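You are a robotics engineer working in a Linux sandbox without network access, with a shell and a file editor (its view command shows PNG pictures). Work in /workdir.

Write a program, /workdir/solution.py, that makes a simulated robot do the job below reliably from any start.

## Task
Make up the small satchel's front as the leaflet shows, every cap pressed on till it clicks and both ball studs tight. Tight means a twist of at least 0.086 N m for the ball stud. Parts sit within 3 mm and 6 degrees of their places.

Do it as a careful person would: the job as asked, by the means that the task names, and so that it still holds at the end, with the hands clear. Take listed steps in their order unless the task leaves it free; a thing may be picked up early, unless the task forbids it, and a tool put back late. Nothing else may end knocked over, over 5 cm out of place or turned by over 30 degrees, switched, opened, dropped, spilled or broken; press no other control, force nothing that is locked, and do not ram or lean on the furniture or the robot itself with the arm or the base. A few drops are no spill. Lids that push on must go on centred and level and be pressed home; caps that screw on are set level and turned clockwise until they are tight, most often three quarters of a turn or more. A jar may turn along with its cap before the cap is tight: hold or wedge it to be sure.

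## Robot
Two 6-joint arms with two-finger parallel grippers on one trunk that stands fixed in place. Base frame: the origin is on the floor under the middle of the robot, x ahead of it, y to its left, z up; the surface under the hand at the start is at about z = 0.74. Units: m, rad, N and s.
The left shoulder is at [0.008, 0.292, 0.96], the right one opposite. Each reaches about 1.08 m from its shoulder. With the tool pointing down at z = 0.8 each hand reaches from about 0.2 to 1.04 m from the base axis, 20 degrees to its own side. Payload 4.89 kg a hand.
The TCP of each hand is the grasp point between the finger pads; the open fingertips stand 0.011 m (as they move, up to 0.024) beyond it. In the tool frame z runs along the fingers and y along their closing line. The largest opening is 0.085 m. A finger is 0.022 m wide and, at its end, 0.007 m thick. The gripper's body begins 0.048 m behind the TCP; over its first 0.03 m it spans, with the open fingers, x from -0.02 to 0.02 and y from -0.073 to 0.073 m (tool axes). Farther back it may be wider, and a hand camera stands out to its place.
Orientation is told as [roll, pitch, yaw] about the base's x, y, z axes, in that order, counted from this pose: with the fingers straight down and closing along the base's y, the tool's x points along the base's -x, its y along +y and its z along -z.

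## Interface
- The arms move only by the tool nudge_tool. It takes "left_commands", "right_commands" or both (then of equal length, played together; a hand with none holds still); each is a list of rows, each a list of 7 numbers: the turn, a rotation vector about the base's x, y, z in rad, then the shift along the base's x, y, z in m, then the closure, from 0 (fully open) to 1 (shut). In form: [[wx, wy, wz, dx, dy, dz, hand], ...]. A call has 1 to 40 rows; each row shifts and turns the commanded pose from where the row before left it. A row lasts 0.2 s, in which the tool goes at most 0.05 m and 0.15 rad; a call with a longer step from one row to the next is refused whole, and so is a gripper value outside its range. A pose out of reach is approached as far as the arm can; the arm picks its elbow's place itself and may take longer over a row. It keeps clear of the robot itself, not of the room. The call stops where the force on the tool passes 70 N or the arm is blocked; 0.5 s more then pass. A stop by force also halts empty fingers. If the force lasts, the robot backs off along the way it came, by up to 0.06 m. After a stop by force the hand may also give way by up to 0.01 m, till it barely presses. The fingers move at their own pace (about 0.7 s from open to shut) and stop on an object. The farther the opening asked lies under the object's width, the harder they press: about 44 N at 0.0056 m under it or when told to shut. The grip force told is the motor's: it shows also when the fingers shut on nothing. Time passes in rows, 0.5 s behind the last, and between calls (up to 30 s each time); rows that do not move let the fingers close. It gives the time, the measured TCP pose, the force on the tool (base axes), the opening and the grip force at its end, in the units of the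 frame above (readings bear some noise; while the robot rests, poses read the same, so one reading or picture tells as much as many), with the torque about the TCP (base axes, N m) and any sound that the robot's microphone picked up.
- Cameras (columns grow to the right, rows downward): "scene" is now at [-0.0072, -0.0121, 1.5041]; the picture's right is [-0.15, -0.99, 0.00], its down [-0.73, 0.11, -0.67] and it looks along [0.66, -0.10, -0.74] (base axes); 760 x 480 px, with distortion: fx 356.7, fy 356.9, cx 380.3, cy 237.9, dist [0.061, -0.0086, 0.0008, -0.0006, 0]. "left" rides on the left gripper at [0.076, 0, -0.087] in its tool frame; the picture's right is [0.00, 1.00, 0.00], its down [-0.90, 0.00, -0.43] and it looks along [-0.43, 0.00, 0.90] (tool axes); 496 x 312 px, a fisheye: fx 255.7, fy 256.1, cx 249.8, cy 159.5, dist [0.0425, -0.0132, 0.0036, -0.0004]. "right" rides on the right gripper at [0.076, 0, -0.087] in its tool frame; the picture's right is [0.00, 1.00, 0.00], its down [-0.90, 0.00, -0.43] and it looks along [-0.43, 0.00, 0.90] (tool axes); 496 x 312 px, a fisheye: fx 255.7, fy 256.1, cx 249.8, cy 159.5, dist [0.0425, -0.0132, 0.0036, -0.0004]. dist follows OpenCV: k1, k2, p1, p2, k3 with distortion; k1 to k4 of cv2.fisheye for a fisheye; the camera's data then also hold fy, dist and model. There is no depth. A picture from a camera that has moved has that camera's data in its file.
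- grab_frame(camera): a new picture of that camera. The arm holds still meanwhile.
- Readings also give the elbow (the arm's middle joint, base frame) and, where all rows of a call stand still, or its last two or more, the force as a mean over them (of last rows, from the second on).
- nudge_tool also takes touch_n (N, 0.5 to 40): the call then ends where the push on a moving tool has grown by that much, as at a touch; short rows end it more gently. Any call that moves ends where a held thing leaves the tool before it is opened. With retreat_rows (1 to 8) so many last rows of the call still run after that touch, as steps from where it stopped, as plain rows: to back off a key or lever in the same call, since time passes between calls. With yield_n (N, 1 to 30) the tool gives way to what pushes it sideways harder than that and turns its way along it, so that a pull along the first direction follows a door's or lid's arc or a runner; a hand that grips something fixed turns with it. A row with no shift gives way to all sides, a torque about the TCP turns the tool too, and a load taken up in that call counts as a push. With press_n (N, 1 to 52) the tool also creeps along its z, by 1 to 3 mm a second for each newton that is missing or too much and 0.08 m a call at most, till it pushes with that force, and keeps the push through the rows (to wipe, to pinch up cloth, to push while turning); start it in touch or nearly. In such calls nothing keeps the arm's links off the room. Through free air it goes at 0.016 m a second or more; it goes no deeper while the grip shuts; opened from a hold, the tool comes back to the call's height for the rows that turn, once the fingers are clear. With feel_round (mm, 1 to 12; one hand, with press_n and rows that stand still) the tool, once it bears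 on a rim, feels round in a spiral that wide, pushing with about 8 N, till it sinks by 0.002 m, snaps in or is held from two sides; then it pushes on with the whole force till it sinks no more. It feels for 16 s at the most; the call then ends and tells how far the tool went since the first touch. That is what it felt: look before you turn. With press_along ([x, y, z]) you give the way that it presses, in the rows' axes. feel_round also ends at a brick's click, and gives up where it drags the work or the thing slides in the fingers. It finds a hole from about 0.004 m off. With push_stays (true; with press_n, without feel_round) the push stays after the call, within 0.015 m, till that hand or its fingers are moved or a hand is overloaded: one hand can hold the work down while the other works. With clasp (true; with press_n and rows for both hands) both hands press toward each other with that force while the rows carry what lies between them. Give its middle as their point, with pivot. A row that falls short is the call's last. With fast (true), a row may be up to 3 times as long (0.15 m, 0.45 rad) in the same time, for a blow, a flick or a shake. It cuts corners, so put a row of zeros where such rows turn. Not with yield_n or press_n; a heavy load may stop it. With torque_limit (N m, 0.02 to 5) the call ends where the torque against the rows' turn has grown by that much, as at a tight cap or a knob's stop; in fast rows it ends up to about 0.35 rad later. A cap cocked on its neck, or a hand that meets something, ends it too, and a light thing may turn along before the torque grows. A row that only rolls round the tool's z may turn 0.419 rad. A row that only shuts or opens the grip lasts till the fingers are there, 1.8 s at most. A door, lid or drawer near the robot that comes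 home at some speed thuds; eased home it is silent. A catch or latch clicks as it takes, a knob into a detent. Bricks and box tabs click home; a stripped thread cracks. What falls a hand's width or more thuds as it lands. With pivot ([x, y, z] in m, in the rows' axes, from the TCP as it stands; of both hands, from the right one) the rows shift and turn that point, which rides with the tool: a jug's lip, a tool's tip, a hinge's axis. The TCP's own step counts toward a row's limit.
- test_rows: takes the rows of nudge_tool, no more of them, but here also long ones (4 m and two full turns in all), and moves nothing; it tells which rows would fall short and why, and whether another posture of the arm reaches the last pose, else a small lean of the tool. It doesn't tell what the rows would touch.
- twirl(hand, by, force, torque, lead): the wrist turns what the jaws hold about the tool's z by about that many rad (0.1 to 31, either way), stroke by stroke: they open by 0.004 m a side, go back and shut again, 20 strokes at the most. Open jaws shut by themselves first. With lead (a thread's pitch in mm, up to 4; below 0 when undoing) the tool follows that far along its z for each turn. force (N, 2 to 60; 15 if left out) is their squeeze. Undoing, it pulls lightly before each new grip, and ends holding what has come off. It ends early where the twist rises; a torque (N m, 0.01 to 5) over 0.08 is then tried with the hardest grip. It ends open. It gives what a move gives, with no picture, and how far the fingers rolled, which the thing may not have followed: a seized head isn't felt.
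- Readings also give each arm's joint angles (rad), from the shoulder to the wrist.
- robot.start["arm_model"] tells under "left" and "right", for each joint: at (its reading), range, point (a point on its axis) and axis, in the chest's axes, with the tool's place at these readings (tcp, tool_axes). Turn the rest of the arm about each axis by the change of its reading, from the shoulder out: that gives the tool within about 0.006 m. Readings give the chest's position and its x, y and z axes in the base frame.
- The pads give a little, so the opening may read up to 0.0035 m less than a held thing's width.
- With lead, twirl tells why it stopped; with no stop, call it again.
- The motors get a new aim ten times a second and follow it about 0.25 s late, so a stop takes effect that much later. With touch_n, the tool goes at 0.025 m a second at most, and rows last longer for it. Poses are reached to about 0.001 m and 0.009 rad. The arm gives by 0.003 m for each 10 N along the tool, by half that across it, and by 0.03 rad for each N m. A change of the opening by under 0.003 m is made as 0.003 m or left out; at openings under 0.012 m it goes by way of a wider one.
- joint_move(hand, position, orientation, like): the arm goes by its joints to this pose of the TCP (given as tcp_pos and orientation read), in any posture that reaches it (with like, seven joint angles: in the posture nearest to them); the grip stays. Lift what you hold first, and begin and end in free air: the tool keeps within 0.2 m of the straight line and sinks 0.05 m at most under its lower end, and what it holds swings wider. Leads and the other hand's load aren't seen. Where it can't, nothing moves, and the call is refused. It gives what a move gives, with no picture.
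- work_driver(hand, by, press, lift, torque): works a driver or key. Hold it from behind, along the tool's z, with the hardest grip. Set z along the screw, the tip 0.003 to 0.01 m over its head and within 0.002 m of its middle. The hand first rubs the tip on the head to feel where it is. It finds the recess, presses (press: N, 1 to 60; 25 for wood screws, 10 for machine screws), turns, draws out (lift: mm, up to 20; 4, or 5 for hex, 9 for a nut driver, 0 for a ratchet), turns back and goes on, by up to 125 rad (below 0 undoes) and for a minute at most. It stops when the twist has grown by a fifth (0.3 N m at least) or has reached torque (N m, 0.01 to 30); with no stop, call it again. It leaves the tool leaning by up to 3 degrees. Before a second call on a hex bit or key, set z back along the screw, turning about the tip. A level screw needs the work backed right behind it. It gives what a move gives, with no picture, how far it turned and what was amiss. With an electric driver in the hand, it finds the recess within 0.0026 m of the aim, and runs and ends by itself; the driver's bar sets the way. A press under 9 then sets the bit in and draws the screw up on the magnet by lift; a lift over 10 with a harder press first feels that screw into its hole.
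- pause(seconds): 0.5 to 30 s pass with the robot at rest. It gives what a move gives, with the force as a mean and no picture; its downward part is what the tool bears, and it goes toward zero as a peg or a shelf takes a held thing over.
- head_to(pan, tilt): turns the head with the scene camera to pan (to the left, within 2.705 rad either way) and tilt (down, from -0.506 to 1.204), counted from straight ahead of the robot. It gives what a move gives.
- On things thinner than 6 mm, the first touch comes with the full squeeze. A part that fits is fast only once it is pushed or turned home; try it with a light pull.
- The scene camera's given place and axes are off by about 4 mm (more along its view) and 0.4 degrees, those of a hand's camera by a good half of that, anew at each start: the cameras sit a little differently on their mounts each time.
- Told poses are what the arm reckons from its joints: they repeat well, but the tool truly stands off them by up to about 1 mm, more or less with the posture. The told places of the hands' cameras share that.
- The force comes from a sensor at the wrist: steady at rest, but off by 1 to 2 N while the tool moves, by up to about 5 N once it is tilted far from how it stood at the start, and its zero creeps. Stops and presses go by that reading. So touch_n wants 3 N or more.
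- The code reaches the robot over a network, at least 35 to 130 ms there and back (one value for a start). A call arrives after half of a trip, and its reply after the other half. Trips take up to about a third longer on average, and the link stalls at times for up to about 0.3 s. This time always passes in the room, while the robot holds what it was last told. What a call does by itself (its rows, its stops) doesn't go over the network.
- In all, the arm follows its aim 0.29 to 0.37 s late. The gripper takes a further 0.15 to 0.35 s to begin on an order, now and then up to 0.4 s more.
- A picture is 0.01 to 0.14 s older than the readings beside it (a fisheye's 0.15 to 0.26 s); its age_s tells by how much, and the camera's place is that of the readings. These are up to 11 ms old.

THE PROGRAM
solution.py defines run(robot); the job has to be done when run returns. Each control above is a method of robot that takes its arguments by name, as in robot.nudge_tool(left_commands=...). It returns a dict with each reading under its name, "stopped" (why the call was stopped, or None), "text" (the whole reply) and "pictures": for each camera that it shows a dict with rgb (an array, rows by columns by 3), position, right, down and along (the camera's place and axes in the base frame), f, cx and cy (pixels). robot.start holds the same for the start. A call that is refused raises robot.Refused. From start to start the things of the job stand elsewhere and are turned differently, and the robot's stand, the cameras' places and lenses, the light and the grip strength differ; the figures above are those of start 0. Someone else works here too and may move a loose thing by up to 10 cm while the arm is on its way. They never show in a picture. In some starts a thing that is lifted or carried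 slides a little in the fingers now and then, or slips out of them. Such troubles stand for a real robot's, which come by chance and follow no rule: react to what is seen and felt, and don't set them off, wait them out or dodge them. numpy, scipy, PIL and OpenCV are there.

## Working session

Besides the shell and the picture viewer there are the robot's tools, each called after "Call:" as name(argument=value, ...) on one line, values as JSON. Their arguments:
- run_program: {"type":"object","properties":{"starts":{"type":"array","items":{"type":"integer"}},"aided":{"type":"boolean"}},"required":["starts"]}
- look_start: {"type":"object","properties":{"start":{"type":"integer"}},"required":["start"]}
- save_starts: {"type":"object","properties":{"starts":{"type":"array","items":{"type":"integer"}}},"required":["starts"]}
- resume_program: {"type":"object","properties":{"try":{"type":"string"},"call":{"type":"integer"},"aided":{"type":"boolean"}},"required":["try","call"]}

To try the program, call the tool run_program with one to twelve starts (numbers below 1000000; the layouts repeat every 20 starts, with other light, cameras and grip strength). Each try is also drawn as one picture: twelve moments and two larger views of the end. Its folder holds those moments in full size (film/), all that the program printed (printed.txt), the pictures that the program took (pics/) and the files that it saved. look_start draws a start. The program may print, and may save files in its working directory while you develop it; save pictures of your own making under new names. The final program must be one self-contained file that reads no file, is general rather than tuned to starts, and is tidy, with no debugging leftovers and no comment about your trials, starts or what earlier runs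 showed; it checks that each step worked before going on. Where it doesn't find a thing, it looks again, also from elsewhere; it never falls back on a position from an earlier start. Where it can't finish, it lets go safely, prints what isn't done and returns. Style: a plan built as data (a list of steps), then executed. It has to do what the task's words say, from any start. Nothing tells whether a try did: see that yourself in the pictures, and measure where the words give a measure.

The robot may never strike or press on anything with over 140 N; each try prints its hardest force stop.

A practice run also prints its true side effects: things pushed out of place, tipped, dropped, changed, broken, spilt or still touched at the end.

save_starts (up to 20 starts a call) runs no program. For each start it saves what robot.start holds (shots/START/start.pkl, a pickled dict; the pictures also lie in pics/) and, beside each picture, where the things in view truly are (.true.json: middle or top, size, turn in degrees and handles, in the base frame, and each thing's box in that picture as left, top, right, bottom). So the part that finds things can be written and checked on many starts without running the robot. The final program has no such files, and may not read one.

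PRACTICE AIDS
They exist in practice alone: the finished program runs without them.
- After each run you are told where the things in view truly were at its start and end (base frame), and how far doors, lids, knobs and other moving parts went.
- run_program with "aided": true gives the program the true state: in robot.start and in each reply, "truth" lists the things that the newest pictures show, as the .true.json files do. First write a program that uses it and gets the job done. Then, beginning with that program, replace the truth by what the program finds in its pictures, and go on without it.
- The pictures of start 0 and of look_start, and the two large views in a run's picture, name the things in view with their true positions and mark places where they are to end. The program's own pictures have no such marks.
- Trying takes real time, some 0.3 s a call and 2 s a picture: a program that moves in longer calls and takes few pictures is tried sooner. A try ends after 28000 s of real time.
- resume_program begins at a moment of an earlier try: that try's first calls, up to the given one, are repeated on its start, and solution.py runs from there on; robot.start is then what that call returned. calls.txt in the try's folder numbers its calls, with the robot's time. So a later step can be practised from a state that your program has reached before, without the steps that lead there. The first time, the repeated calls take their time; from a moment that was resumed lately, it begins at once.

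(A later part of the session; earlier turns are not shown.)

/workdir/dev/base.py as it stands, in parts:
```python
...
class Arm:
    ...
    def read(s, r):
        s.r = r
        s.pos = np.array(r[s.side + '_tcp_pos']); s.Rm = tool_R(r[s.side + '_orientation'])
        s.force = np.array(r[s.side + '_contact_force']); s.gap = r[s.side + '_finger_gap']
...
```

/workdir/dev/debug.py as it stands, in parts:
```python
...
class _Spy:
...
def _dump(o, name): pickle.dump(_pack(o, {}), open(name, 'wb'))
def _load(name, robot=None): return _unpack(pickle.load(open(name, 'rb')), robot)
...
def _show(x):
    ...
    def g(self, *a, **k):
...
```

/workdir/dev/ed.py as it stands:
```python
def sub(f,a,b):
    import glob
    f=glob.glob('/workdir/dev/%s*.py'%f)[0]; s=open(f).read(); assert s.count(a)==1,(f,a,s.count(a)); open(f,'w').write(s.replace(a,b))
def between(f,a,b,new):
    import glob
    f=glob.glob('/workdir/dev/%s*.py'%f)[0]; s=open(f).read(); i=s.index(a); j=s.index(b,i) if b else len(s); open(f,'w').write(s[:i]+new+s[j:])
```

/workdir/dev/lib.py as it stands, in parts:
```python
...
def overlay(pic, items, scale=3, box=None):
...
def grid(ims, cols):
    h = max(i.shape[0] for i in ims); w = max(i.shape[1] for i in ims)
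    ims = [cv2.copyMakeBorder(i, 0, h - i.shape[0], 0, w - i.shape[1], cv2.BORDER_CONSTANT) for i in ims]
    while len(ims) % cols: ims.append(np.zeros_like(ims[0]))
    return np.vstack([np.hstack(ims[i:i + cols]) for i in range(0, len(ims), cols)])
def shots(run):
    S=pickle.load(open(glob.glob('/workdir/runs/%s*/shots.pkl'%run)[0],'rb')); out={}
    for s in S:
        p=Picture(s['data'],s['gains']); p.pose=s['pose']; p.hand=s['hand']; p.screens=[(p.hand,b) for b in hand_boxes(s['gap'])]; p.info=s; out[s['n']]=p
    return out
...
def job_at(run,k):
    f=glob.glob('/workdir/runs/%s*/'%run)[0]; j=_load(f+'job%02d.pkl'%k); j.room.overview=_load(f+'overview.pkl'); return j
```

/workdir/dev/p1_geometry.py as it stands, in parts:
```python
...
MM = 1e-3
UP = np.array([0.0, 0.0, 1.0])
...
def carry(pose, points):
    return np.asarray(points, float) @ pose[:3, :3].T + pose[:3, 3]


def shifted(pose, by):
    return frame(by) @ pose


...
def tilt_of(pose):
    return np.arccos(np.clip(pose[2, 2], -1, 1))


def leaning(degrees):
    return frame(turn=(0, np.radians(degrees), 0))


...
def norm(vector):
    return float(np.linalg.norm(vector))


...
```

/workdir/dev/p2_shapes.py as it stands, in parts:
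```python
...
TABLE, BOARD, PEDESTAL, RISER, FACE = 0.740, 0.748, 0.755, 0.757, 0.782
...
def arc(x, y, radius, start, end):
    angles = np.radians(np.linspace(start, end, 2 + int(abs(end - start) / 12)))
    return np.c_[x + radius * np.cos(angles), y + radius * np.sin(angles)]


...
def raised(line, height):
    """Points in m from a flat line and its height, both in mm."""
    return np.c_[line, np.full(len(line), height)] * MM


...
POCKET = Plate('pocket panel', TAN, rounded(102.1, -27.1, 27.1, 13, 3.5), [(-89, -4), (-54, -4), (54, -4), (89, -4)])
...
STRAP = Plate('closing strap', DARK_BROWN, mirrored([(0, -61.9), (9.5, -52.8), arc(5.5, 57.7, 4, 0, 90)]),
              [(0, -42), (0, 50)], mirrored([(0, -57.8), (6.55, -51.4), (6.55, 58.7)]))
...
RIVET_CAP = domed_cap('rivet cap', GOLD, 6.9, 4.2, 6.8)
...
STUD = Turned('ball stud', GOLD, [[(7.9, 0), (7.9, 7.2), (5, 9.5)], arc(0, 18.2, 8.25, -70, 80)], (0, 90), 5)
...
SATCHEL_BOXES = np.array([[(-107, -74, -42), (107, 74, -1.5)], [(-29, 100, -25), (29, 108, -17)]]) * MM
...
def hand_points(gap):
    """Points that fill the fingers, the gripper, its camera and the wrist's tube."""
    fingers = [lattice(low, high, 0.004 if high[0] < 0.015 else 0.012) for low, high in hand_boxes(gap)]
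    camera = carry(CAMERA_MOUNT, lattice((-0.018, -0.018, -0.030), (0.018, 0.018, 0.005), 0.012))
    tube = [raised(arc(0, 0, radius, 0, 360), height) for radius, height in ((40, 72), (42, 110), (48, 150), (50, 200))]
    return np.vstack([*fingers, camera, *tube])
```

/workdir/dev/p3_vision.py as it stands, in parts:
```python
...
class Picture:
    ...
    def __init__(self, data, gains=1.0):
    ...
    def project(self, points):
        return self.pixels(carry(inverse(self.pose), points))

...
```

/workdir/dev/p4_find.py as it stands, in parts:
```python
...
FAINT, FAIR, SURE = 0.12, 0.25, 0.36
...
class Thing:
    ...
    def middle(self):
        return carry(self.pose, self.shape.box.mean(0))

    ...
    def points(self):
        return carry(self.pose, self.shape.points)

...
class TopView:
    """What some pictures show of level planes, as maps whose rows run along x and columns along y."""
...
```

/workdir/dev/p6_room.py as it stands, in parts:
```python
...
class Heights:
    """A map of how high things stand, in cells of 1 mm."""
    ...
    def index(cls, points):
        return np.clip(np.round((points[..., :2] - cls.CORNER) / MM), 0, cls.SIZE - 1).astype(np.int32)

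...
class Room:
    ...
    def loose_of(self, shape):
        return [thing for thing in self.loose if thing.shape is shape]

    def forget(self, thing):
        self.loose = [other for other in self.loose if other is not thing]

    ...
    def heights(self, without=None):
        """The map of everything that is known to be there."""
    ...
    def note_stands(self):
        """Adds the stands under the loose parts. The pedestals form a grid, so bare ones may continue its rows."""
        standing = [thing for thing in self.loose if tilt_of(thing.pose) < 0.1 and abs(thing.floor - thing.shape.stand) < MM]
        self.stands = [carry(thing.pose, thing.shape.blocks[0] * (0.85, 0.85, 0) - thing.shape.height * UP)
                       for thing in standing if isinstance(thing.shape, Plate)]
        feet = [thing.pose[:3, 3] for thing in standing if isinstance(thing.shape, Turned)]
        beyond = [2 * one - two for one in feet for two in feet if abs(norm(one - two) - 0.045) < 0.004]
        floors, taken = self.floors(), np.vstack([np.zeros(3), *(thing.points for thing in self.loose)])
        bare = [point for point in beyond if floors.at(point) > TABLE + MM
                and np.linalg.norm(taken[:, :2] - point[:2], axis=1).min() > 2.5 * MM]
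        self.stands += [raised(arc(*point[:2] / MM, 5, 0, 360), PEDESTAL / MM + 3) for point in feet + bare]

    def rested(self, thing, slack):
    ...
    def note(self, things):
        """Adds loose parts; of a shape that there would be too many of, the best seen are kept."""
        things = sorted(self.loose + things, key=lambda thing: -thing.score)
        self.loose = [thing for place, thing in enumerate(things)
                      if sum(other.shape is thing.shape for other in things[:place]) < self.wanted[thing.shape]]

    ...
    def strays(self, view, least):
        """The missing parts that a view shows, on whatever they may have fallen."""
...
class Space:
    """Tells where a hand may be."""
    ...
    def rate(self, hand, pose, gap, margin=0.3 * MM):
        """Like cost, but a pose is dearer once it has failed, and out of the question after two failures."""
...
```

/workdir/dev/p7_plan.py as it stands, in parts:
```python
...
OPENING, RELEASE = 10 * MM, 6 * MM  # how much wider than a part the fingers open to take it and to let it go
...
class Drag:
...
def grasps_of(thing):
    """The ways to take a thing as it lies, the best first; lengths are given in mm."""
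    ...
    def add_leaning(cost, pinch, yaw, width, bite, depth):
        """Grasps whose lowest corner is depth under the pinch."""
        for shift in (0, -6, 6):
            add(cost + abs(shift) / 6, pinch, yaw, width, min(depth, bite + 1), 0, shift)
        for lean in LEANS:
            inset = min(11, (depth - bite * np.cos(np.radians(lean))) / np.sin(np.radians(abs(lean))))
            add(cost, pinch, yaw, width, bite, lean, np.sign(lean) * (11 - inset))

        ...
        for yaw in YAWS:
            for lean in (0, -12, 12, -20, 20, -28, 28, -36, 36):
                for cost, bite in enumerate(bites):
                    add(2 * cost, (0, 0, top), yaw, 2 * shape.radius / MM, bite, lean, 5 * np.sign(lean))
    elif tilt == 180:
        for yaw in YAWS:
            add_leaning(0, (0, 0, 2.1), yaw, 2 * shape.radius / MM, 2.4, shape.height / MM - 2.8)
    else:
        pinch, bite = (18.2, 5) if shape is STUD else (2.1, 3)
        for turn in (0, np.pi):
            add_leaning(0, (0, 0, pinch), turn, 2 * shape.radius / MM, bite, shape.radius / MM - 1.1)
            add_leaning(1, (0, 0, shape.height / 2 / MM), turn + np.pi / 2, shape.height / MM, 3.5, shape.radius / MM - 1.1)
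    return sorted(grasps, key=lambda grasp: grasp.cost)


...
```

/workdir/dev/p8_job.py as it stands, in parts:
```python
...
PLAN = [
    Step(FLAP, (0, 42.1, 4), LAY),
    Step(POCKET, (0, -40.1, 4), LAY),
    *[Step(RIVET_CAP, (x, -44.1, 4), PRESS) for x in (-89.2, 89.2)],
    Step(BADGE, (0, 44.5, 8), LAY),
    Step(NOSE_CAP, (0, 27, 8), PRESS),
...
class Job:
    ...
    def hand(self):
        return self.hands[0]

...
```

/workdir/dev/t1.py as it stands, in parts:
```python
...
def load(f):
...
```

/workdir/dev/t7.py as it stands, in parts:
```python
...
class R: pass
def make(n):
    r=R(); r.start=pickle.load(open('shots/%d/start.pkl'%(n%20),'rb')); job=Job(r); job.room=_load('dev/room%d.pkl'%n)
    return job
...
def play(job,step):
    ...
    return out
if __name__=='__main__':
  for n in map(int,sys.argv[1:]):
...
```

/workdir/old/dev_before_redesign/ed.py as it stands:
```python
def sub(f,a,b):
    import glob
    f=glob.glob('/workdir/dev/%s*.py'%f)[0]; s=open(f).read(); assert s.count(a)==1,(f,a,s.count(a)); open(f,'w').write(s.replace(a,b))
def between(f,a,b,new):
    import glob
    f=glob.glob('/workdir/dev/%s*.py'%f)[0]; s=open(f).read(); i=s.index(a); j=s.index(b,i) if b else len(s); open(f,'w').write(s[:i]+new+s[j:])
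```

```bash
cd /workdir; export OMP_NUM_THREADS=1 OPENBLAS_NUM_THREADS=1; cat > dev/t9.py <<'E'
exec(open('/workdir/dev/t7.py').read().split("if __name__")[0])
ims=[]
for n in (20,21,29,31):
    job=make(n); room=job.room
    for step in PLAN[:18]:
        play(job,step); room.fitted.append((step.shape,step.seat))
    H=room.heights()
    for t in room.loose:
        if t.resting_tilt==90:
            i,j=Heights.index(t.middle); c=H.cells[i-60:i+60,j-60:j+60]
            im=cv2.applyColorMap(np.clip((c-0.738)/0.04*255,0,255).astype(np.uint8),cv2.COLORMAP_JET)
            im=cv2.resize(im,None,fx=3,fy=3,interpolation=cv2.INTER_NEAREST)
            p=(carry(t.pose,UP*0.0182)[:2]-t.middle[:2])*3000+180; cv2.circle(im,(int(p[1]),int(p[0])),4,(0,0,0),-1)
            sp=Space(room,t); ok=[(g.lean,round(g.width*1e3),h.side[0]) for g in grasps_of(t) for h in job.hands if sp.rate(h,t.pose@g.pose,g.width+OPENING)<np.inf]
            print(n,_show(t),'wall %.0f'%(room.wall*1e3),len(ok),ok[:6])
            cv2.putText(im,'%d n=%d'%(n,len(ok)),(5,20),0,0.6,(255,255,255),2); ims.append(im)
cv2.imwrite('/tmp/a.png',grid(ims,3))
E
python3 dev/t9.py
```

```text
20 ball stud(722.6 -435.8 756.2 y45.1 t90.0) s0.56 wall -662 0 []
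21 ball stud(809.6 -318.0 756.2 y92.7 t90.0) s0.57 wall -562 16 [(0, 16, 'r'), (0, 16, 'r'), (0, 16, 'r'), (0, 16, 'r'), (-15, 16, 'r'), (15, 16, 'r')]
21 ball stud(827.2 -394.6 756.2 y92.9 t90.0) s0.54 wall -562 0 []
29 ball stud(810.0 -322.5 756.2 y-62.7 t90.0) s0.58 wall -564 0 []
31 ball stud(855.6 -372.8 756.2 y160.9 t90.0) s0.52 wall -572 0 []
31 ball stud(826.4 -350.3 755.8 y92.3 t81.7) s0.47 wall -572 0 []
```

View /tmp/a.png

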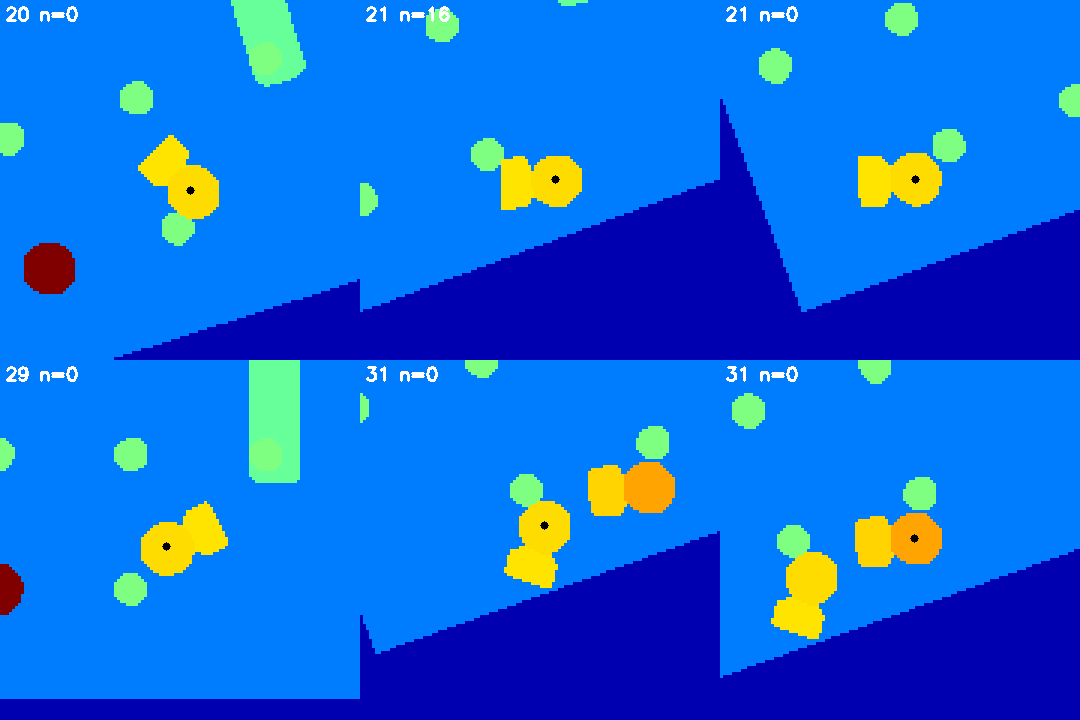

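```bash
cd /workdir; export OMP_NUM_THREADS=1 OPENBLAS_NUM_THREADS=1; python3 - <<'E'
exec(open('/workdir/dev/ed.py').read())
sub('p7','''        pinch, bite = (18.2, 5) if shape is STUD else (2.1, 3)
        for turn in (0, np.pi):
            add_leaning(0, (0, 0, pinch), turn, 2 * shape.radius / MM, bite, shape.radius / MM - 1.1)
            add_leaning(1, (0, 0, shape.height / 2 / MM), turn + np.pi / 2, shape.height / MM, 3.5, shape.radius / MM - 1.1)
''','''        radius, length = shape.radius / MM, shape.height / MM
        for turn in (0, np.pi):
            for cost, (height, bite) in enumerate([(18.2, 5), (4, 4), (4, 2)] if shape is STUD else [(2.1, 3)]):
                add_leaning(2 * cost, (0, 0, height), turn, 2 * radius, bite, radius - 1.1)
            add_leaning(1, (0, 0, length / 2), turn + np.pi / 2, length, 3.5, radius - 1.1)
''')
sub('p6','''        self.stands += [raised(arc(*point[:2] / MM, 5, 0, 360), PEDESTAL / MM + 3) for point in feet + bare]
''','''        self.stands += [raised(arc(*point[:2] / MM, radius, 0, 360), PEDESTAL / MM + pin)
                        for point in feet + bare for radius, pin in ((5, 0), (2.5, 3))]
''')
E
cat > /tmp/re.py <<'E'
exec(open('/workdir/dev/lib.py').read())
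for f in glob.glob('dev/room*.pkl'):
    r=_load(f); r.note_stands(); _dump(r,f)
E
python3 /tmp/re.py; python3 dev/t9.py; python3 dev/t7.py 20 21 29 31 22 37
```

```text
20 ball stud(722.6 -435.8 756.2 y45.1 t90.0) s0.56 wall -662 21 [(0, 16, 'r'), (0, 16, 'r'), (-15, 16, 'r'), (15, 16, 'r'), (-15, 16, 'r'), (15, 16, 'r')]
21 ball stud(809.6 -318.0 756.2 y92.7 t90.0) s0.57 wall -562 17 [(0, 16, 'r'), (0, 16, 'r'), (0, 16, 'r'), (0, 16, 'r'), (-15, 16, 'r'), (15, 16, 'r')]
21 ball stud(827.2 -394.6 756.2 y92.9 t90.0) s0.54 wall -562 20 [(15, 16, 'r'), (-15, 16, 'r'), (30, 16, 'r'), (-30, 16, 'r'), (15, 16, 'r'), (-15, 16, 'r')]
29 ball stud(810.0 -322.5 756.2 y-62.7 t90.0) s0.58 wall -564 23 [(0, 16, 'r'), (0, 16, 'r'), (-30, 16, 'r'), (0, 16, 'r'), (30, 16, 'r'), (0, 16, 'r')]
31 ball stud(855.6 -372.8 756.2 y160.9 t90.0) s0.52 wall -572 14 [(0, 16, 'r'), (0, 16, 'r'), (0, 16, 'r'), (-15, 16, 'r'), (0, 16, 'r'), (-30, 16, 'r')]
31 ball stud(826.4 -350.3 755.8 y92.3 t81.7) s0.47 wall -572 0 []
20 8s ring l c11.8 l0 y-14>-0 STAGE(t0 part 0 drop 0) | ballS r c18.5 l-15 y-135>90 STAGE(t75 part 0 drop 11)
21 12s nose r c4.2 l20 y45>3 | ballS r c13.6 l-15 y-87>75 STAGE(t75 part 0 drop 0) | ballS r c16.8 l-15 y-87>75 STAGE(t75 part 0 drop 11)
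29 12s nose r c4.2 l-20 y-45>-3 | eye r c4.3 l-12 y-15>12 | ball r c11.5 l-12 y-75>0 STAGE(t12 part 0 drop 0) | ballS r c30.4 l0 y-63>-0 STAGE(t0 part 90 drop 0) | ballS r c13.8 l38 y-0>0 STAGE(t52 part 0 drop 0)
31 10s ring l c11.4 l0 y3>-0 STAGE(t0 part 0 drop 0) | ballS r c16.6 l-15 y-19>90 STAGE(t75 part 0 drop 11) | ballS r c19.6 l-30 y-86>45 STAGE(t60 part 0 drop 11)
22 8s ballS r c29.2 l0 y-10>-0 STAGE(t0 part 90 drop 0) | ballS r c12.1 l-15 y-90>75 STAGE(t75 part 0 drop 0)
37 8s cat l c10.8 l0 y-3>-0 STAGE(t0 part 0 drop 1) | ring l c11.3 l0 y-4>-0 STAGE(t0 part 0 drop 0) | ballS r c12.0 l-15 y-53>90 STAGE(t75 part 0 drop 0) | ballS r c26.8 l0 y-29>-0 STAGE(t0 part 90 drop 0) | ballS r c12.1 l-15 y-90>90 STAGE(t75 part 0 drop 0)Traceback (most recent call last):
  File "/tmp/re.py", line 1, in <module>
    exec(open('/workdir/dev/lib.py').read())
  File "<string>", line 1, in <module>
    import re
  File "/tmp/re.py", line 1, in <module>
    exec(open('/workdir/dev/lib.py').read())
  File "<string>", line 1, in <module>
    magic_check = re.compile('([*?[])')
AttributeError: module 're' has no attribute 'compile' (consider renaming '/tmp/re.py' since it has the same name as the standard library module named 're' and prevents importing that standard library module)
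```

```bash
cd /workdir; export OMP_NUM_THREADS=1 OPENBLAS_NUM_THREADS=1; mv /tmp/re.py /tmp/redo.py; rm -rf /tmp/__pycache__; python3 - <<'E'
exec(open('/workdir/dev/ed.py').read())
between('p7','        tilt = tilt_of(part.pose)\n','            pose = shifted(part.pose','''        tilt = tilt_of(part.pose)
        lowest = min(part.floor, carry(leaning(lean), hand_points(round(grasp.width, 3)))[:, 2].min())
        rights = tilt < righted and part.floor - lowest < (3 * MM if shape is STUD else 0.03)
        if abs(lean) < 80 and rights and part.points[:, 2].max() < 0.04 or may_stay and lean == grasp.lean:
''')
E
python3 /tmp/redo.py; python3 dev/t9.py; python3 dev/t7.py 20 21 29 31 22 37
```

```text
20 ball stud(722.6 -435.8 756.2 y45.1 t90.0) s0.56 wall -662 27 [(0, 16, 'r'), (0, 16, 'r'), (-15, 16, 'r'), (15, 16, 'r'), (-15, 16, 'r'), (15, 16, 'r')]
21 ball stud(809.6 -318.0 756.2 y92.7 t90.0) s0.57 wall -562 24 [(0, 16, 'r'), (0, 16, 'r'), (0, 16, 'r'), (0, 16, 'r'), (-15, 16, 'r'), (15, 16, 'r')]
21 ball stud(827.2 -394.6 756.2 y92.9 t90.0) s0.54 wall -562 24 [(30, 16, 'r'), (-30, 16, 'r'), (15, 16, 'r'), (-15, 16, 'r'), (38, 16, 'r'), (-38, 16, 'r')]
29 ball stud(810.0 -322.5 756.2 y-62.7 t90.0) s0.58 wall -564 25 [(0, 16, 'r'), (0, 16, 'r'), (-15, 16, 'r'), (15, 16, 'r'), (-30, 16, 'r'), (0, 16, 'r')]
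31 ball stud(855.6 -372.8 756.2 y160.9 t90.0) s0.52 wall -572 14 [(0, 16, 'r'), (0, 16, 'r'), (0, 16, 'r'), (-15, 16, 'r'), (0, 16, 'r'), (-30, 16, 'r')]
31 ball stud(826.4 -350.3 755.8 y92.3 t81.7) s0.47 wall -572 4 [(52, 16, 'r'), (60, 16, 'r'), (52, 16, 'r'), (60, 16, 'r')]
20 8s ring l c11.8 l0 y-14>-0 STAGE(t0 part 0 drop 0) | ballS r c29.4 l0 y45>-0 STAGE(t0 part 90 drop 0) | ballS r c13.8 l38 y-0>0 STAGE(t52 part 0 drop 0)
21 10s nose r c4.2 l20 y45>3 | ballS r c13.6 l-15 y-87>75 STAGE(t75 part 0 drop 0) | ballS r c15.1 l-30 y-87>75 STAGE(t60 part 0 drop 0)
29 13s nose r c4.2 l-20 y-45>-3 | ball r c11.3 l12 y30>-0 STAGE(t12 part 0 drop 0) | ballS r c30.4 l0 y-63>-0 STAGE(t0 part 90 drop 0) | ballS r c13.8 l38 y-0>0 STAGE(t52 part 0 drop 0)
31 15s ring l c11.4 l0 y3>-0 STAGE(t0 part 0 drop 0) | ballS r c27.8 l0 y-19>-0 STAGE(t0 part 90 drop 0) | ballS r c11.8 l-15 y-0>90 STAGE(t75 part 0 drop 0) | ballS r c30.5 l0 y-86>-0 STAGE(t0 part 90 drop 0) | ballS r c11.8 l-15 y-0>90 STAGE(t75 part 0 drop 0)
22 11s ballS r c29.2 l0 y-10>-0 STAGE(t0 part 90 drop 0) | ballS r c12.1 l-15 y-90>75 STAGE(t75 part 0 drop 0)
37 11s cat l c10.8 l0 y-3>-0 STAGE(t0 part 0 drop 1) | ring l c11.3 l0 y-4>-0 STAGE(t0 part 0 drop 0) | ballS r c12.0 l-15 y-53>90 STAGE(t75 part 0 drop 0) | ballS r c15.5 l38 y61>-0 STAGE(t52 part 0 drop 0)
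```

```bash
cd /workdir; ls runs | tail -12; ls runs/019_start41 | head -40; for s in 40 41 42 43; do echo == $s; grep -n -E "!!|search|======|find_|Stopped" runs/019_start$s/log.txt | grep -v "======" | head -12; done
```

```text
016_start36
016_start37
016_start39
017_start44
018_start44
019_start40
019_start41
019_start42
019_start43
019_start44
019_start45
020_start5
calls.txt
film
film.png
job00.pkl
job01.pkl
job02.pkl
job03.pkl
job04.pkl
job05.pkl
job06.pkl
job07.pkl
job08.pkl
job09.pkl
job10.pkl
job11.pkl
job12.pkl
job13.pkl
job14.pkl
job15.pkl
log.txt
overview.pkl
pics
printed.txt
shots.pkl
solution.py
== 40
235:[ 272  452.1 p64]  !! pick Trouble the ring tab is not where it was
394:[ 485  922.8 p107]  !! pick Trouble something is in the way beside the ball stud
407:[ 505  955.2 p115]  !! pick Trouble something is in the way beside the ball stud
420:[ 525  988.8 p123]  !! pick Trouble something is in the way beside the ball stud
433:[ 545 1020.8 p131]  !! pick Trouble something is in the way beside the ball stud
446:[ 565 1053.4 p139]  !! pick Trouble something is in the way beside the ball stud
459:[ 585 1085.8 p147]  !! pick Trouble something is in the way beside the ball stud
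472:[ 607 1120.8 p155]  !! pick Trouble something is in the way beside the ball stud
485:[ 627 1153.7 p163]  !! pick Trouble something is in the way beside the ball stud
498:[ 647 1185.9 p171]  !! pick Trouble something is in the way beside the ball stud
511:[ 667 1216.8 p179]  !! pick Trouble something is in the way beside the ball stud
== 41
283:[ 315  579.1 p73]  !! put_on Trouble the right arm was stopped in row 9 (right hand): the held thing left the tool; the commanded pose is now the measured one
304:[ 343  629.5 p80]  !! choose GiveUp no rivet cap lies where a hand can take it
== 42
50:[  55  144.6 p19]  !! put_on Trouble the right arm was stopped in row 10 (right hand): the held thing left the tool; the commanded pose is now the measured one
374:[ 438  939.6 p97]  !! choose GiveUp no ball stud lies where a hand can take it
== 43
174:[ 209  359.9 p47]  !! put_on Trouble the right arm was stopped in row 5 (right hand): the held thing left the tool; the commanded pose is now the measured one
194:[ 232  399.5 p54]   search closing strap
244:[ 334  636.2 p100]   !! search GiveUp no closing strap is to be found
245:[ 334  636.2 p100]  !! choose GiveUp no closing strap is to be found
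```

```bash
cd /workdir; export OMP_NUM_THREADS=1 OPENBLAS_NUM_THREADS=1; sed -n 278,305p runs/019_start41/log.txt | cut -c1-200; sed -n 48,62p runs/019_start42/log.txt| cut -c1-200; sed -n 172,200p runs/019_start43/log.txt| cut -c1-200;  sed -n 230,246p runs/019_start40/log.txt| cut -c1-200; python3 - <<'E'
import pickle
j=pickle.load(open('runs/019_start41/job15.pkl','rb'))
print(j[2].keys(), j[2]['room'][2].keys()); print(j[2]['room'][2]['fitted'][:1], j[2]['room'][2]['loose'][:1], j[2]['room'][2]['boards'][:1])
E
```

```text
[ 309  567.8 p73]   judged in pick rivet cap(648.1 -425.4 755.0 y0.0 t0.0) s0.71 col 0.95 d [ 0. -0.  0.  0.  0.  0.]
[ 311  571.5 p73]   =feel 0.1 xy [ 0.15 -0.09] F[ 0.  -0.7  0.6] ()
[ 312  573.1 p73]   =set_gap asked 7.8 gap 13.7 grip 30 F[-0.2 -0.5  0.6]
[ 313  574.8 p73]  put_on press the rivet cap at (54.1, 48.1) mm (54.1 48.1 8.0 y-120.0 t0.0)
[ 315  579.1 p73]      > nudge_tool [] stopped in row 9 (right hand): the held thing left the tool; the commanded pose is now the measured one {}
[ 315  579.1 p73]  !! put_on Trouble the right arm was stopped in row 9 (right hand): the held thing left the tool; the commanded pose is now the measured one
[ 315  579.1 p73]  recover
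[ 322  588.5 p76]   =note_parts 

[ 322  588.5 p76]  =choose Move right rivet cap(706.1 -452.6 755.0 y-0.0 t0.0) s0.66 c3.7 hand(707.4 -450.4 780.7 y60.0 t20.0) -> (604.1 -67.8 815.7 y3.5 t20.0) final
[ 322  588.5 p76]  pick Move right rivet cap(706.1 -452.6 755.0 y-0.0 t0.0) s0.66 c3.7 hand(707.4 -450.4 780.7 y60.0 t20.0) -> (604.1 -67.8 815.7 y3.5 t20.0) final
[ 326  603.2 p78]   judged in pick rivet cap(706.2 -452.0 754.8 y0.0 t0.0) s0.74 col 1.00 d [ 0.15  0.63 -0.17  0.    0.    0.  ]
[ 326  603.2 p78]   judged in pick rivet cap(706.2 -452.0 754.8 y0.0 t0.0) s0.73 col 1.00 d [ 0. -0. -0.  0.  0.  0.]
[ 328  606.9 p78]   =feel 0.4 xy [0.36 0.19] F[-0.8 -1.   0.7] ()
[ 329  608.7 p78]   =set_gap asked 7.8 gap 13.9 grip 35 F[-1.  -0.8  0.8]
[ 330  610.3 p78]  put_on press the rivet cap at (54.1, 48.1) mm (54.1 48.1 8.0 y135.0 t0.0)
[ 334  616.4 p79]    judged in check_load rivet cap(601.0 -68.2 800.7 y-56.5 t0.1) s0.61 col 1.00 d [ 0.27 -0.38  0.02 -0.    0.    0.  ]
[ 334  616.4 p79]   =check_load gap 13.9 grip 35 load (6.3 -0.0 -25.5 y-58.8 t19.8)
[ 334  616.4 p79]   =check_satchel True (664.7 -31.6 782.0 y168.5 t0.0)
[ 340  626.3 p79]   =feel 2.5 xy [-0.31  0.02] F[-0.1  0.6  1.2] (4,)
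[ 341  627.9 p79]      > nudge_tool ['heard: snap']  {}
[ 341  627.9 p79]  =set_gap asked 19.8 gap 19.7 grip 0 F[-0.8  0.6  0.9]
[ 342  629.5 p79]  confirm press the rivet cap at (54.1, 48.1) mm
[ 343  629.5 p80]   =check_satchel True (664.4 -31.8 782.0 y168.5 t0.0)
[ 343  629.5 p80]   judged in confirm rivet cap(602.3 -68.1 790.2 y168.5 t0.0) s0.80 col 1.00 d [ 0.45  0.04  0.25 -0.    0.    0.  ]
[ 343  629.5 p80]  ====== 15 press the rivet cap at (89.2, 48.1) mm cpu 98
[ 343  629.5 p80]  !! choose GiveUp no rivet cap lies where a hand can take it
[ 344  634.8 p80]  END cpu 100 real 1623
[  53  140.2 p19]  put_on lay the pocket panel at (0, -40.1) mm (-0.0 -40.1 4.0 y0.0 t0.0)
[  55  144.6 p19]      > nudge_tool [] stopped in row 10 (right hand): the held thing left the tool; the commanded pose is now the measured one {}
[  55  144.6 p19]  !! put_on Trouble the right arm was stopped in row 10 (right hand): the held thing left the tool; the commanded pose is now the measured one
[  55  144.6 p19]  recover
[  62  153.6 p22]   =note_parts 
          closing strap(630.1 -240.5 761.0 y-89.5 t0.0) s0.64
          pocket panel(646.1 -41.9 798.7 y-20.9 t0.0) s0.62
[  62  153.6 p22]  =choose Move right pocket panel(646.1 -41.9 798.7 y-20.9 t0.0) s0.62 c0.1 hand(646.1 -41.9 814.3 y-20.9 t0.0) -> (667.6 -125.8 801.6 y-0.4 t0.0) final
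[  62  153.6 p22]  pick Move right pocket panel(646.1 -41.9 798.7 y-20.9 t0.0) s0.62 c0.1 hand(646.1 -41.9 814.3 y-20.9 t0.0) -> (667.6 -125.8 801.6 y-0.4 t0.0) final
[  66  174.5 p24]   judged in pick pocket panel(645.8 -41.9 799.3 y-21.0 t0.0) s0.87 col 0.99 d [-0.27  0.04  0.56  0.   -0.   -1.  ]
[  66  174.5 p24]   judged in pick pocket panel(645.8 -41.9 799.3 y-21.0 t0.0) s0.86 col 1.00 d [ 0.  0.  0. -0. -0. -0.]
[  68  178.2 p24]   =feel 0.5 xy [ 0.26 -0.12] F[0.3 0.  0.2] ()
[  69  180.0 p24]   =set_gap asked 49.7 gap 54.0 grip 17 F[ 0.1 -0.2  0.1]
[  70  181.6 p24]  put_on lay the pocket panel at (0, -40.1) mm (-0.0 -40.1 4.0 y0.0 t0.0)
[  74  185.7 p25]    judged in check_load pocket panel(668.2 -125.9 806.2 y-0.2 t0.2) s0.83 col 1.00 d [ 0.12 -0.12  0.04 -0.63 -1.83 -0.79]
[ 207  357.0 p47]  put_on lay the closing strap at (-54.1, -2) mm (-54.1 -2.0 8.0 y0.0 t0.0)
[ 209  359.9 p47]      > nudge_tool [] stopped in row 5 (right hand): the held thing left the tool; the commanded pose is now the measured one {}
[ 209  359.9 p47]  !! put_on Trouble the right arm was stopped in row 5 (right hand): the held thing left the tool; the commanded pose is now the measured one
[ 209  359.9 p47]  recover
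[ 216  368.3 p50]   =note_parts 

[ 216  368.3 p50]  =choose Move right closing strap(598.0 -297.2 761.0 y-114.7 t0.0) s0.47 c1.7 hand(599.8 -298.0 780.4 y-24.7 t0.0) -> (660.0 16.0 809.4 y2.8 t0.0) final
[ 216  368.3 p50]  pick Move right closing strap(598.0 -297.2 761.0 y-114.7 t0.0) s0.47 c1.7 hand(599.8 -298.0 780.4 y-24.7 t0.0) -> (660.0 16.0 809.4 y2.8 t0.0) final
[ 220  381.6 p52]   judged in pick closing strap(598.1 -297.4 761.2 y-114.8 t0.0) s0.56 col 0.81 d [ 0.07 -0.2   0.25 -0.   -0.   -1.17]
[ 220  381.6 p52]   judged in pick closing strap(598.1 -297.4 761.2 y-114.8 t0.0) s0.52 col 0.71 d [-0. -0. -0. -0. -0. -0.]
[ 222  385.0 p52]   =feel -0.1 xy [0.06 0.04] F[-0.1 -0.3  0.5] ()
[ 223  386.4 p52]   =set_gap asked 14.5 gap 18.9 grip 24 F[0.1 0.3 0.1]
[ 224  387.9 p52]  put_on lay the closing strap at (-54.1, -2) mm (-54.1 -2.0 8.0 y0.0 t0.0)
[ 228  393.2 p53]    judged in check_load closing strap(658.0 16.1 810.0 y-87.1 t0.1) s0.57 col 0.85 d [-0.33 -0.1   0.15  0.23 -2.22 -0.51]
[ 228  393.2 p53]   =check_load gap 18.9 grip 24 load (-2.5 -0.0 -19.3 y-90.0 t0.5)
[ 228  393.2 p53]   =check_satchel True (662.5 -37.8 782.0 y-87.3 t0.0)
[ 229  396.6 p53]   =feel 1.2 xy [0.05 0.11] F[0.2 0.2 0.3] (4,)
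[ 230  398.0 p53]  =set_gap asked 25.0 gap 25.3 grip 0 F[ 0.3  0.3 -0.1]
[ 231  399.5 p53]  confirm lay the closing strap at (-54.1, -2) mm
[ 232  399.5 p54]   =check_satchel True (662.7 -38.2 782.0 y-87.3 t0.0)
[ 232  399.5 p54]   judged in confirm closing strap(658.0 15.9 790.5 y-87.5 t0.2) s0.56 col 0.78 d [-0.11  0.14  0.52  0.2  -3.91 -4.27]
[ 232  399.5 p54]  ====== 9 lay the closing strap at (54.1, -2) mm cpu 87
[ 232  399.5 p54]   search closing strap
[ 238  406.9 p57]    =note_parts 
          ring tab(689.9 146.4 761.0 y-102.2 t0.0) s0.63
[ 244  422.4 p60]    =note_parts 
          ring tab(689.9 146.3 761.0 y-102.1 t0.0) s0.65
[ 251  444.9 p63]    =note_parts 

[ 265  440.9 p62]   =set_gap asked 26.0 gap 25.8 grip 0 F[ 1.1  0.2 -0.4]
[ 266  442.4 p62]  =choose Move right ring tab(498.5 -49.5 744.0 y-90.0 t0.0) s0.50 c3.2 hand(504.0 -49.5 764.6 y-0.0 t0.0) -> (754.7 -226.2 810.6 y2.6 t0.0) final
[ 266  442.4 p62]  pick Move right ring tab(498.5 -49.5 744.0 y-90.0 t0.0) s0.50 c3.2 hand(504.0 -49.5 764.6 y-0.0 t0.0) -> (754.7 -226.2 810.6 y2.6 t0.0) final
[ 272  452.1 p64]   judged in pick ring tab(499.0 -50.6 744.0 y-90.1 t0.0) s0.13 col 0.34 d [ 0.55 -1.06  0.01 -0.   -0.   -1.69]
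[ 272  452.1 p64]   judged in pick ring tab(499.0 -50.6 744.0 y-90.1 t0.0) s0.00 col 0.00 d [-0.  0. -0. -0.  0.  0.]
[ 272  452.1 p64]  !! pick Trouble the ring tab is not where it was
[ 272  452.1 p64]  recover
[ 279  460.9 p67]   =note_parts 
          ring tab(501.2 45.0 744.0 y-65.6 t0.0) s0.44
[ 279  460.9 p67]  =choose Move right ring tab(501.2 45.0 744.0 y-65.6 t0.0) s0.44 c4.3 hand(506.2 47.2 764.6 y24.4 t0.0) -> (754.7 -226.2 810.6 y2.6 t0.0) final
[ 279  460.9 p67]  pick Move right ring tab(501.2 45.0 744.0 y-65.6 t0.0) s0.44 c4.3 hand(506.2 47.2 764.6 y24.4 t0.0) -> (754.7 -226.2 810.6 y2.6 t0.0) final
[ 283  470.0 p69]   judged in pick ring tab(501.4 45.2 744.4 y-65.4 t0.0) s0.72 col 0.97 d [ 0.17  0.24  0.39  0.   -0.    3.56]
[ 283  470.0 p69]   judged in pick ring tab(501.4 45.2 744.4 y-65.4 t0.0) s0.78 col 0.99 d [ 0. -0.  0.  0. -0. -0.]
[ 285  473.4 p69]   =feel -0.7 xy [-0.16  0.62] F[ 0.6 -0.2  0.5] ()
[ 286  474.9 p69]   =set_gap asked 15.5 gap 20.1 grip 21 F[ 0.2 -0.4  0.1]
[ 287  476.4 p69]  put_on lay the ring tab at (89.2, 48.1) mm (89.2 48.1 8.0 y0.0 t0.0)
[ 291  482.1 p70]    judged in check_load ring tab(748.8 -226.3 810.7 y-87.4 t0.3) s0.53 col 0.84 d [-0.09  0.66  0.07  0.39  0.12 -3.58]
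dict_keys(['robot', 'room', 'hands', 'load', 'last_place']) dict_keys(['wall', 'leaflet', 'satchel', 'overview', 'boards', 'stands', 'doubtful', 'loose', 'fitted'])
[(('#shape', 'flap panel'), array([[1.    , 0.    , 0.    , 0.    ],
       [0.    , 1.    , 0.    , 0.0421],
       [0.    , 0.    , 1.    , 0.004 ],
       [0.    , 0.    , 0.    , 1.    ]]))] [('#obj', 'Thing', {'shape': ('#shape', 'silver concho'), 'pose': array([[ 1.00000000e+00, -3.75997692e-15, -3.44963629e-14,
         7.59779542e-01],
       [ 3.75997692e-15,  1.00000000e+00, -2.66537930e-13,
        -3.36492218e-01],
       [ 3.44963629e-14,  2.66537930e-13,  1.00000000e+00,
         7.55000000e-01],
       [ 0.00000000e+00,  0.00000000e+00,  0.00000000e+00,
         1.00000000e+00]]), 'score': np.float32(0.6325226)})] [array([[0.52399274, 0.30406128, 0.748     ],
       [0.55808563, 0.08694358, 0.748     ],
       [0.83360229, 0.13020648, 0.748     ],
       [0.79950934, 0.34732419, 0.748     ]])]
```

```bash
cd /workdir; export OMP_NUM_THREADS=1 OPENBLAS_NUM_THREADS=1; cat > dev/t10.py <<'E'
exec(open('/workdir/dev/t7.py').read().split("if __name__")[0])
def old(run,k):
    j=job_at(run,k); r=j.room; r.failures=[]; r.satchel_home=r.satchel[:3,3]
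    n=Job.__new__(Job); R_=R(); R_.start=pickle.load(open('shots/0/start.pkl','rb')); n.__init__(R_); n.room=r; r.note_stands(); return n
def case(run,k,shape,near,pics):
    job=old(run,k); room=job.room; S=shots(run); P=[S[i] for i in pics]
    for p in P: p.screens+=[(room.satchel,b) for b in SATCHEL_BOXES]
    t=min(room.loose_of(shape),key=lambda t:norm(t.middle[:2]-np.array(near)*1e-3)); room.forget(t)
    c=np.mean([p.hand[:3,3] for p in P],0); t0=time.time()
    found=room.strays(TopView(P,c,0.23),FAINT); print(run,shape.name,'%.0fs'%(time.time()-t0),*map(_show,found[:4]),sep='\n   ')
    if found:
        t=found[0]; t0=time.time(); f2=room.strays(TopView(P,t.middle,0.065+shape.reach),SURE); print('  inspect %.0fs'%(time.time()-t0),*map(_show,f2))
        for s in f2: s.inspected=True
        room.note(f2); print('  plan',play(job,PLAN[k]))
    return [overlay(p,[(t.shape,t.pose) for t in found[:1]],2) for p in P]
ims=[]
ims+=case('019_start41',14,RIVET_CAP,(648,-425),(74,75,76))
ims+=case('019_start42',1,POCKET,(0,0),(20,21,22))
ims+=case('019_start43',8,STRAP,(620,-250),(48,49,50))
cv2.imwrite('/tmp/a.png',cv2.resize(grid(ims,3),None,fx=.65,fy=.65,interpolation=cv2.INTER_AREA))
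E
python3 dev/t10.py
```

```text
019_start41
   rivet cap
   5s
   rivet cap(645.4 -132.5 740.0 y0.0 t0.0) s0.79
   rivet cap(734.8 -121.0 783.1 y-166.0 t90.0) s0.28
  inspect 1s rivet cap(645.4 -132.5 740.0 y0.0 t0.0) s0.78
  plan ['DRAG satchel l way [ 8. 37.]', 'rive l c0.2 l0 y45>4']
019_start42
   pocket panel
   15s
   pocket panel(646.1 -42.0 798.7 y-20.9 t0.0) s0.78
   pocket panel(646.1 -42.0 794.7 y-20.9 t180.0) s0.64
   pocket panel(628.0 -232.0 791.0 y176.1 t0.0) s0.12
   pocket panel(627.4 -232.3 787.1 y176.5 t180.0) s0.12
  inspect 9s pocket panel(646.1 -42.0 798.7 y-20.9 t0.0) s0.78 pocket panel(646.1 -42.0 794.7 y-20.9 t180.0) s0.64
  plan ['pock l c0.1 l0 y-21>-0']
019_start43
   closing strap
   17s
   closing strap(628.9 -174.5 740.0 y-97.3 t180.0) s0.67
   closing strap(680.4 -266.4 743.3 y-114.8 t180.0) s0.35
   closing strap(506.3 -242.5 748.0 y-24.5 t180.0) s0.26
   closing strap(585.5 -20.0 776.3 y2.7 t74.1) s0.26
  inspect 11s closing strap(628.9 -174.5 740.0 y-97.3 t180.0) s0.67 closing strap(620.7 -238.9 743.1 y-114.8 t180.0) s0.37
  plan ['DRAG closing strap l way [ 22. -34.]', 'closD r c43.6 l0 y-7>0 STAGE(t0 part 180 drop 0)', 'closD r c28.4 l-45 y0>120 STAGE(t75 part 60 drop 0)', 'clos r c1.3 l0 y-60>3']
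```

View /tmp/a.png

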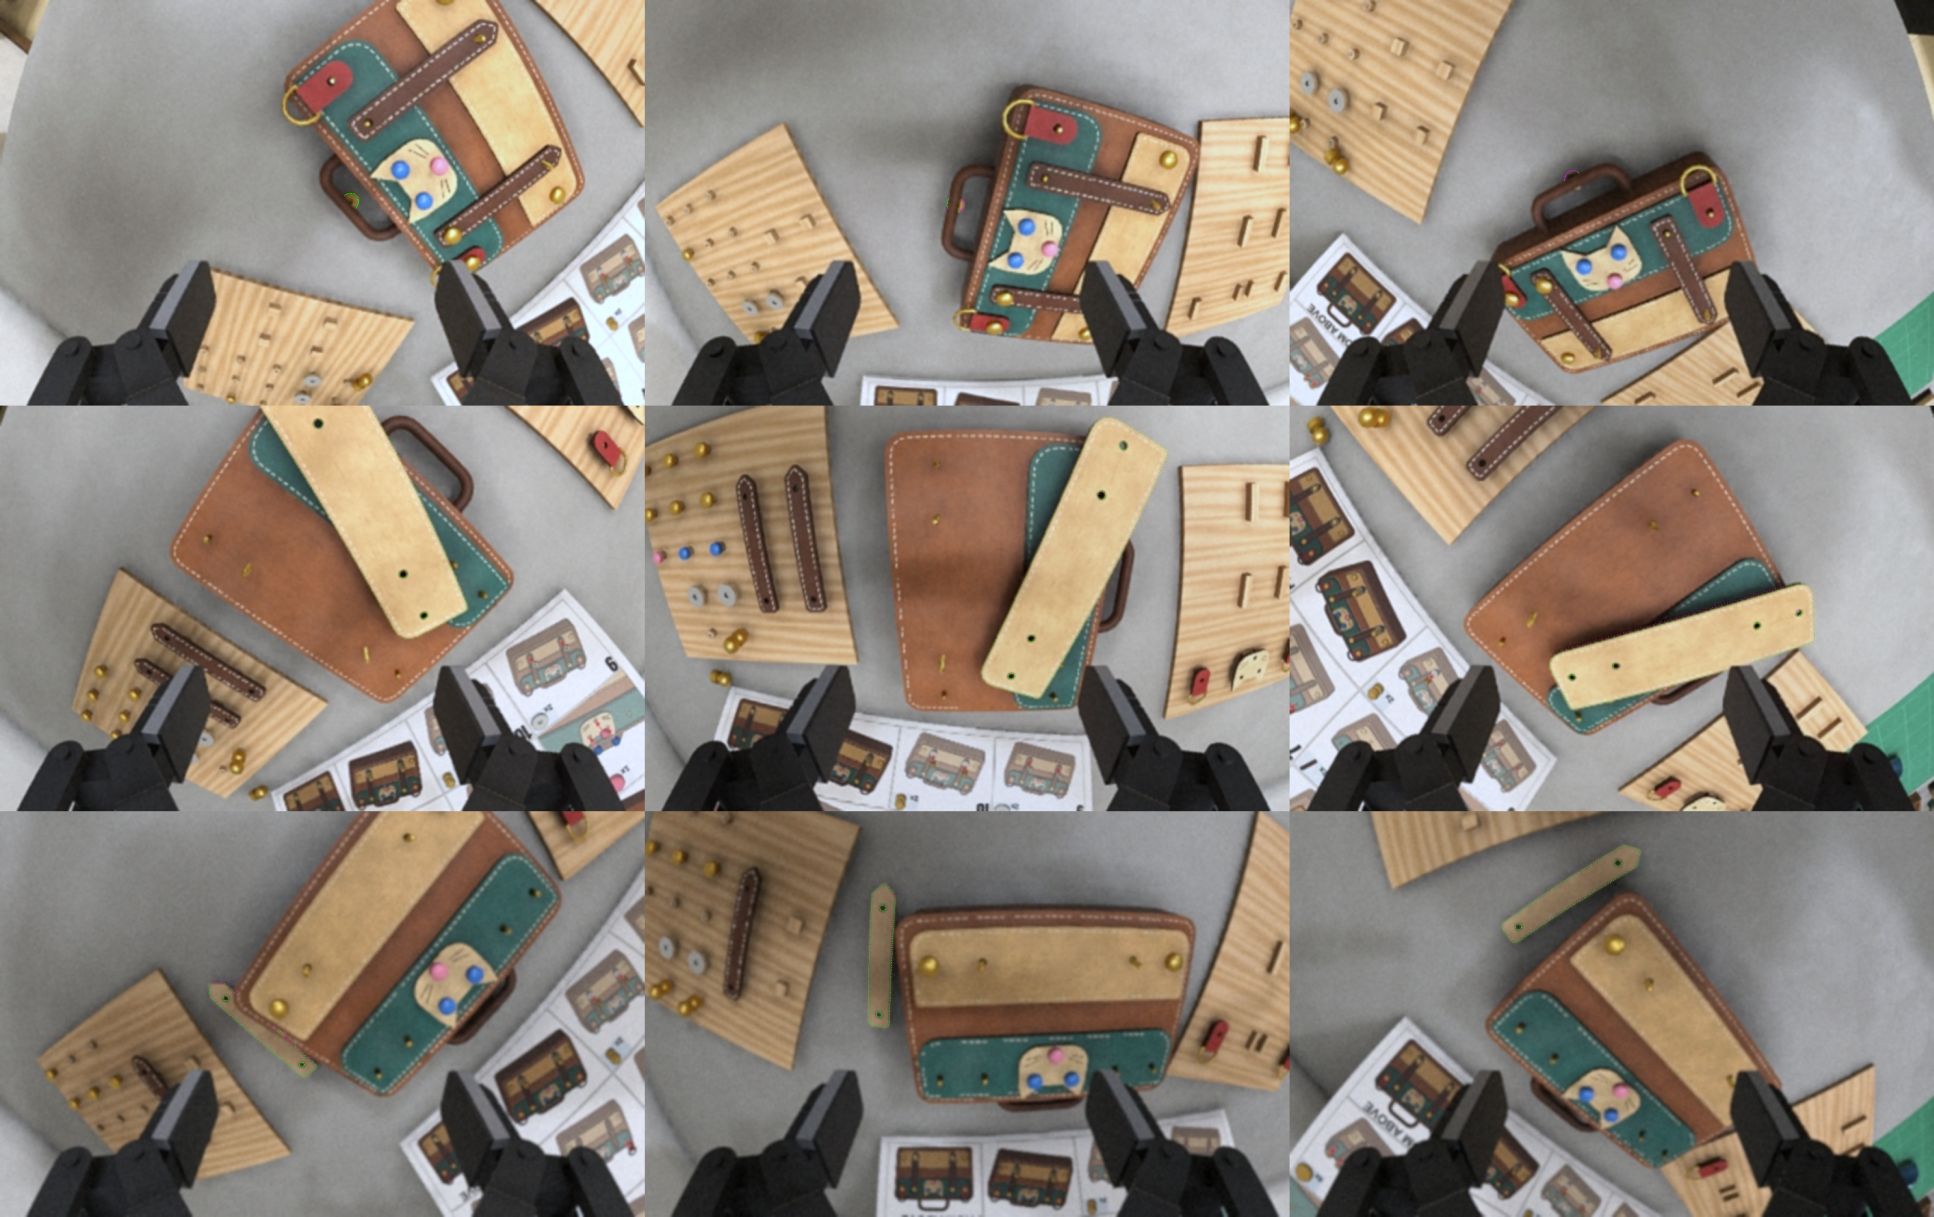

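```bash
cd /workdir; export OMP_NUM_THREADS=1 OPENBLAS_NUM_THREADS=1; cat > /tmp/z.py <<'E'
exec(open('/workdir/dev/lib.py').read())
S=shots('019_start41'); ims=[]
for i in (74,75,76,77,78,79,80):
    p=S[i]; u,v=p.project(np.array([.6454,-.1325,.744]))
    ims.append(cv2.resize(cv2.getRectSubPix(p.info['data']['rgb'][:,:,::-1].copy(),(40,40),(float(u),float(v))),None,fx=8,fy=8,interpolation=cv2.INTER_CUBIC))
cv2.imwrite('/tmp/a.png',grid(ims,4))
E
python3 /tmp/z.py; tail -30 runs/019_start41/printed.txt | cut -c1-300
```

```text
the right arm was stopped in row 9 (right hand): the held thing left the tool; the commanded pose is now the measured one; looking again
Stopped: no rivet cap lies where a hand can take it. Not done: press the rivet cap at (89.2, 48.1) mm; lay the silver concho at (-54.1, -44.1) mm; lay the silver concho at (54.1, -44.1) mm; screw the ball stud at (-54.1, -44.1) mm; screw the ball stud at (54.1, -44.1) mm
```

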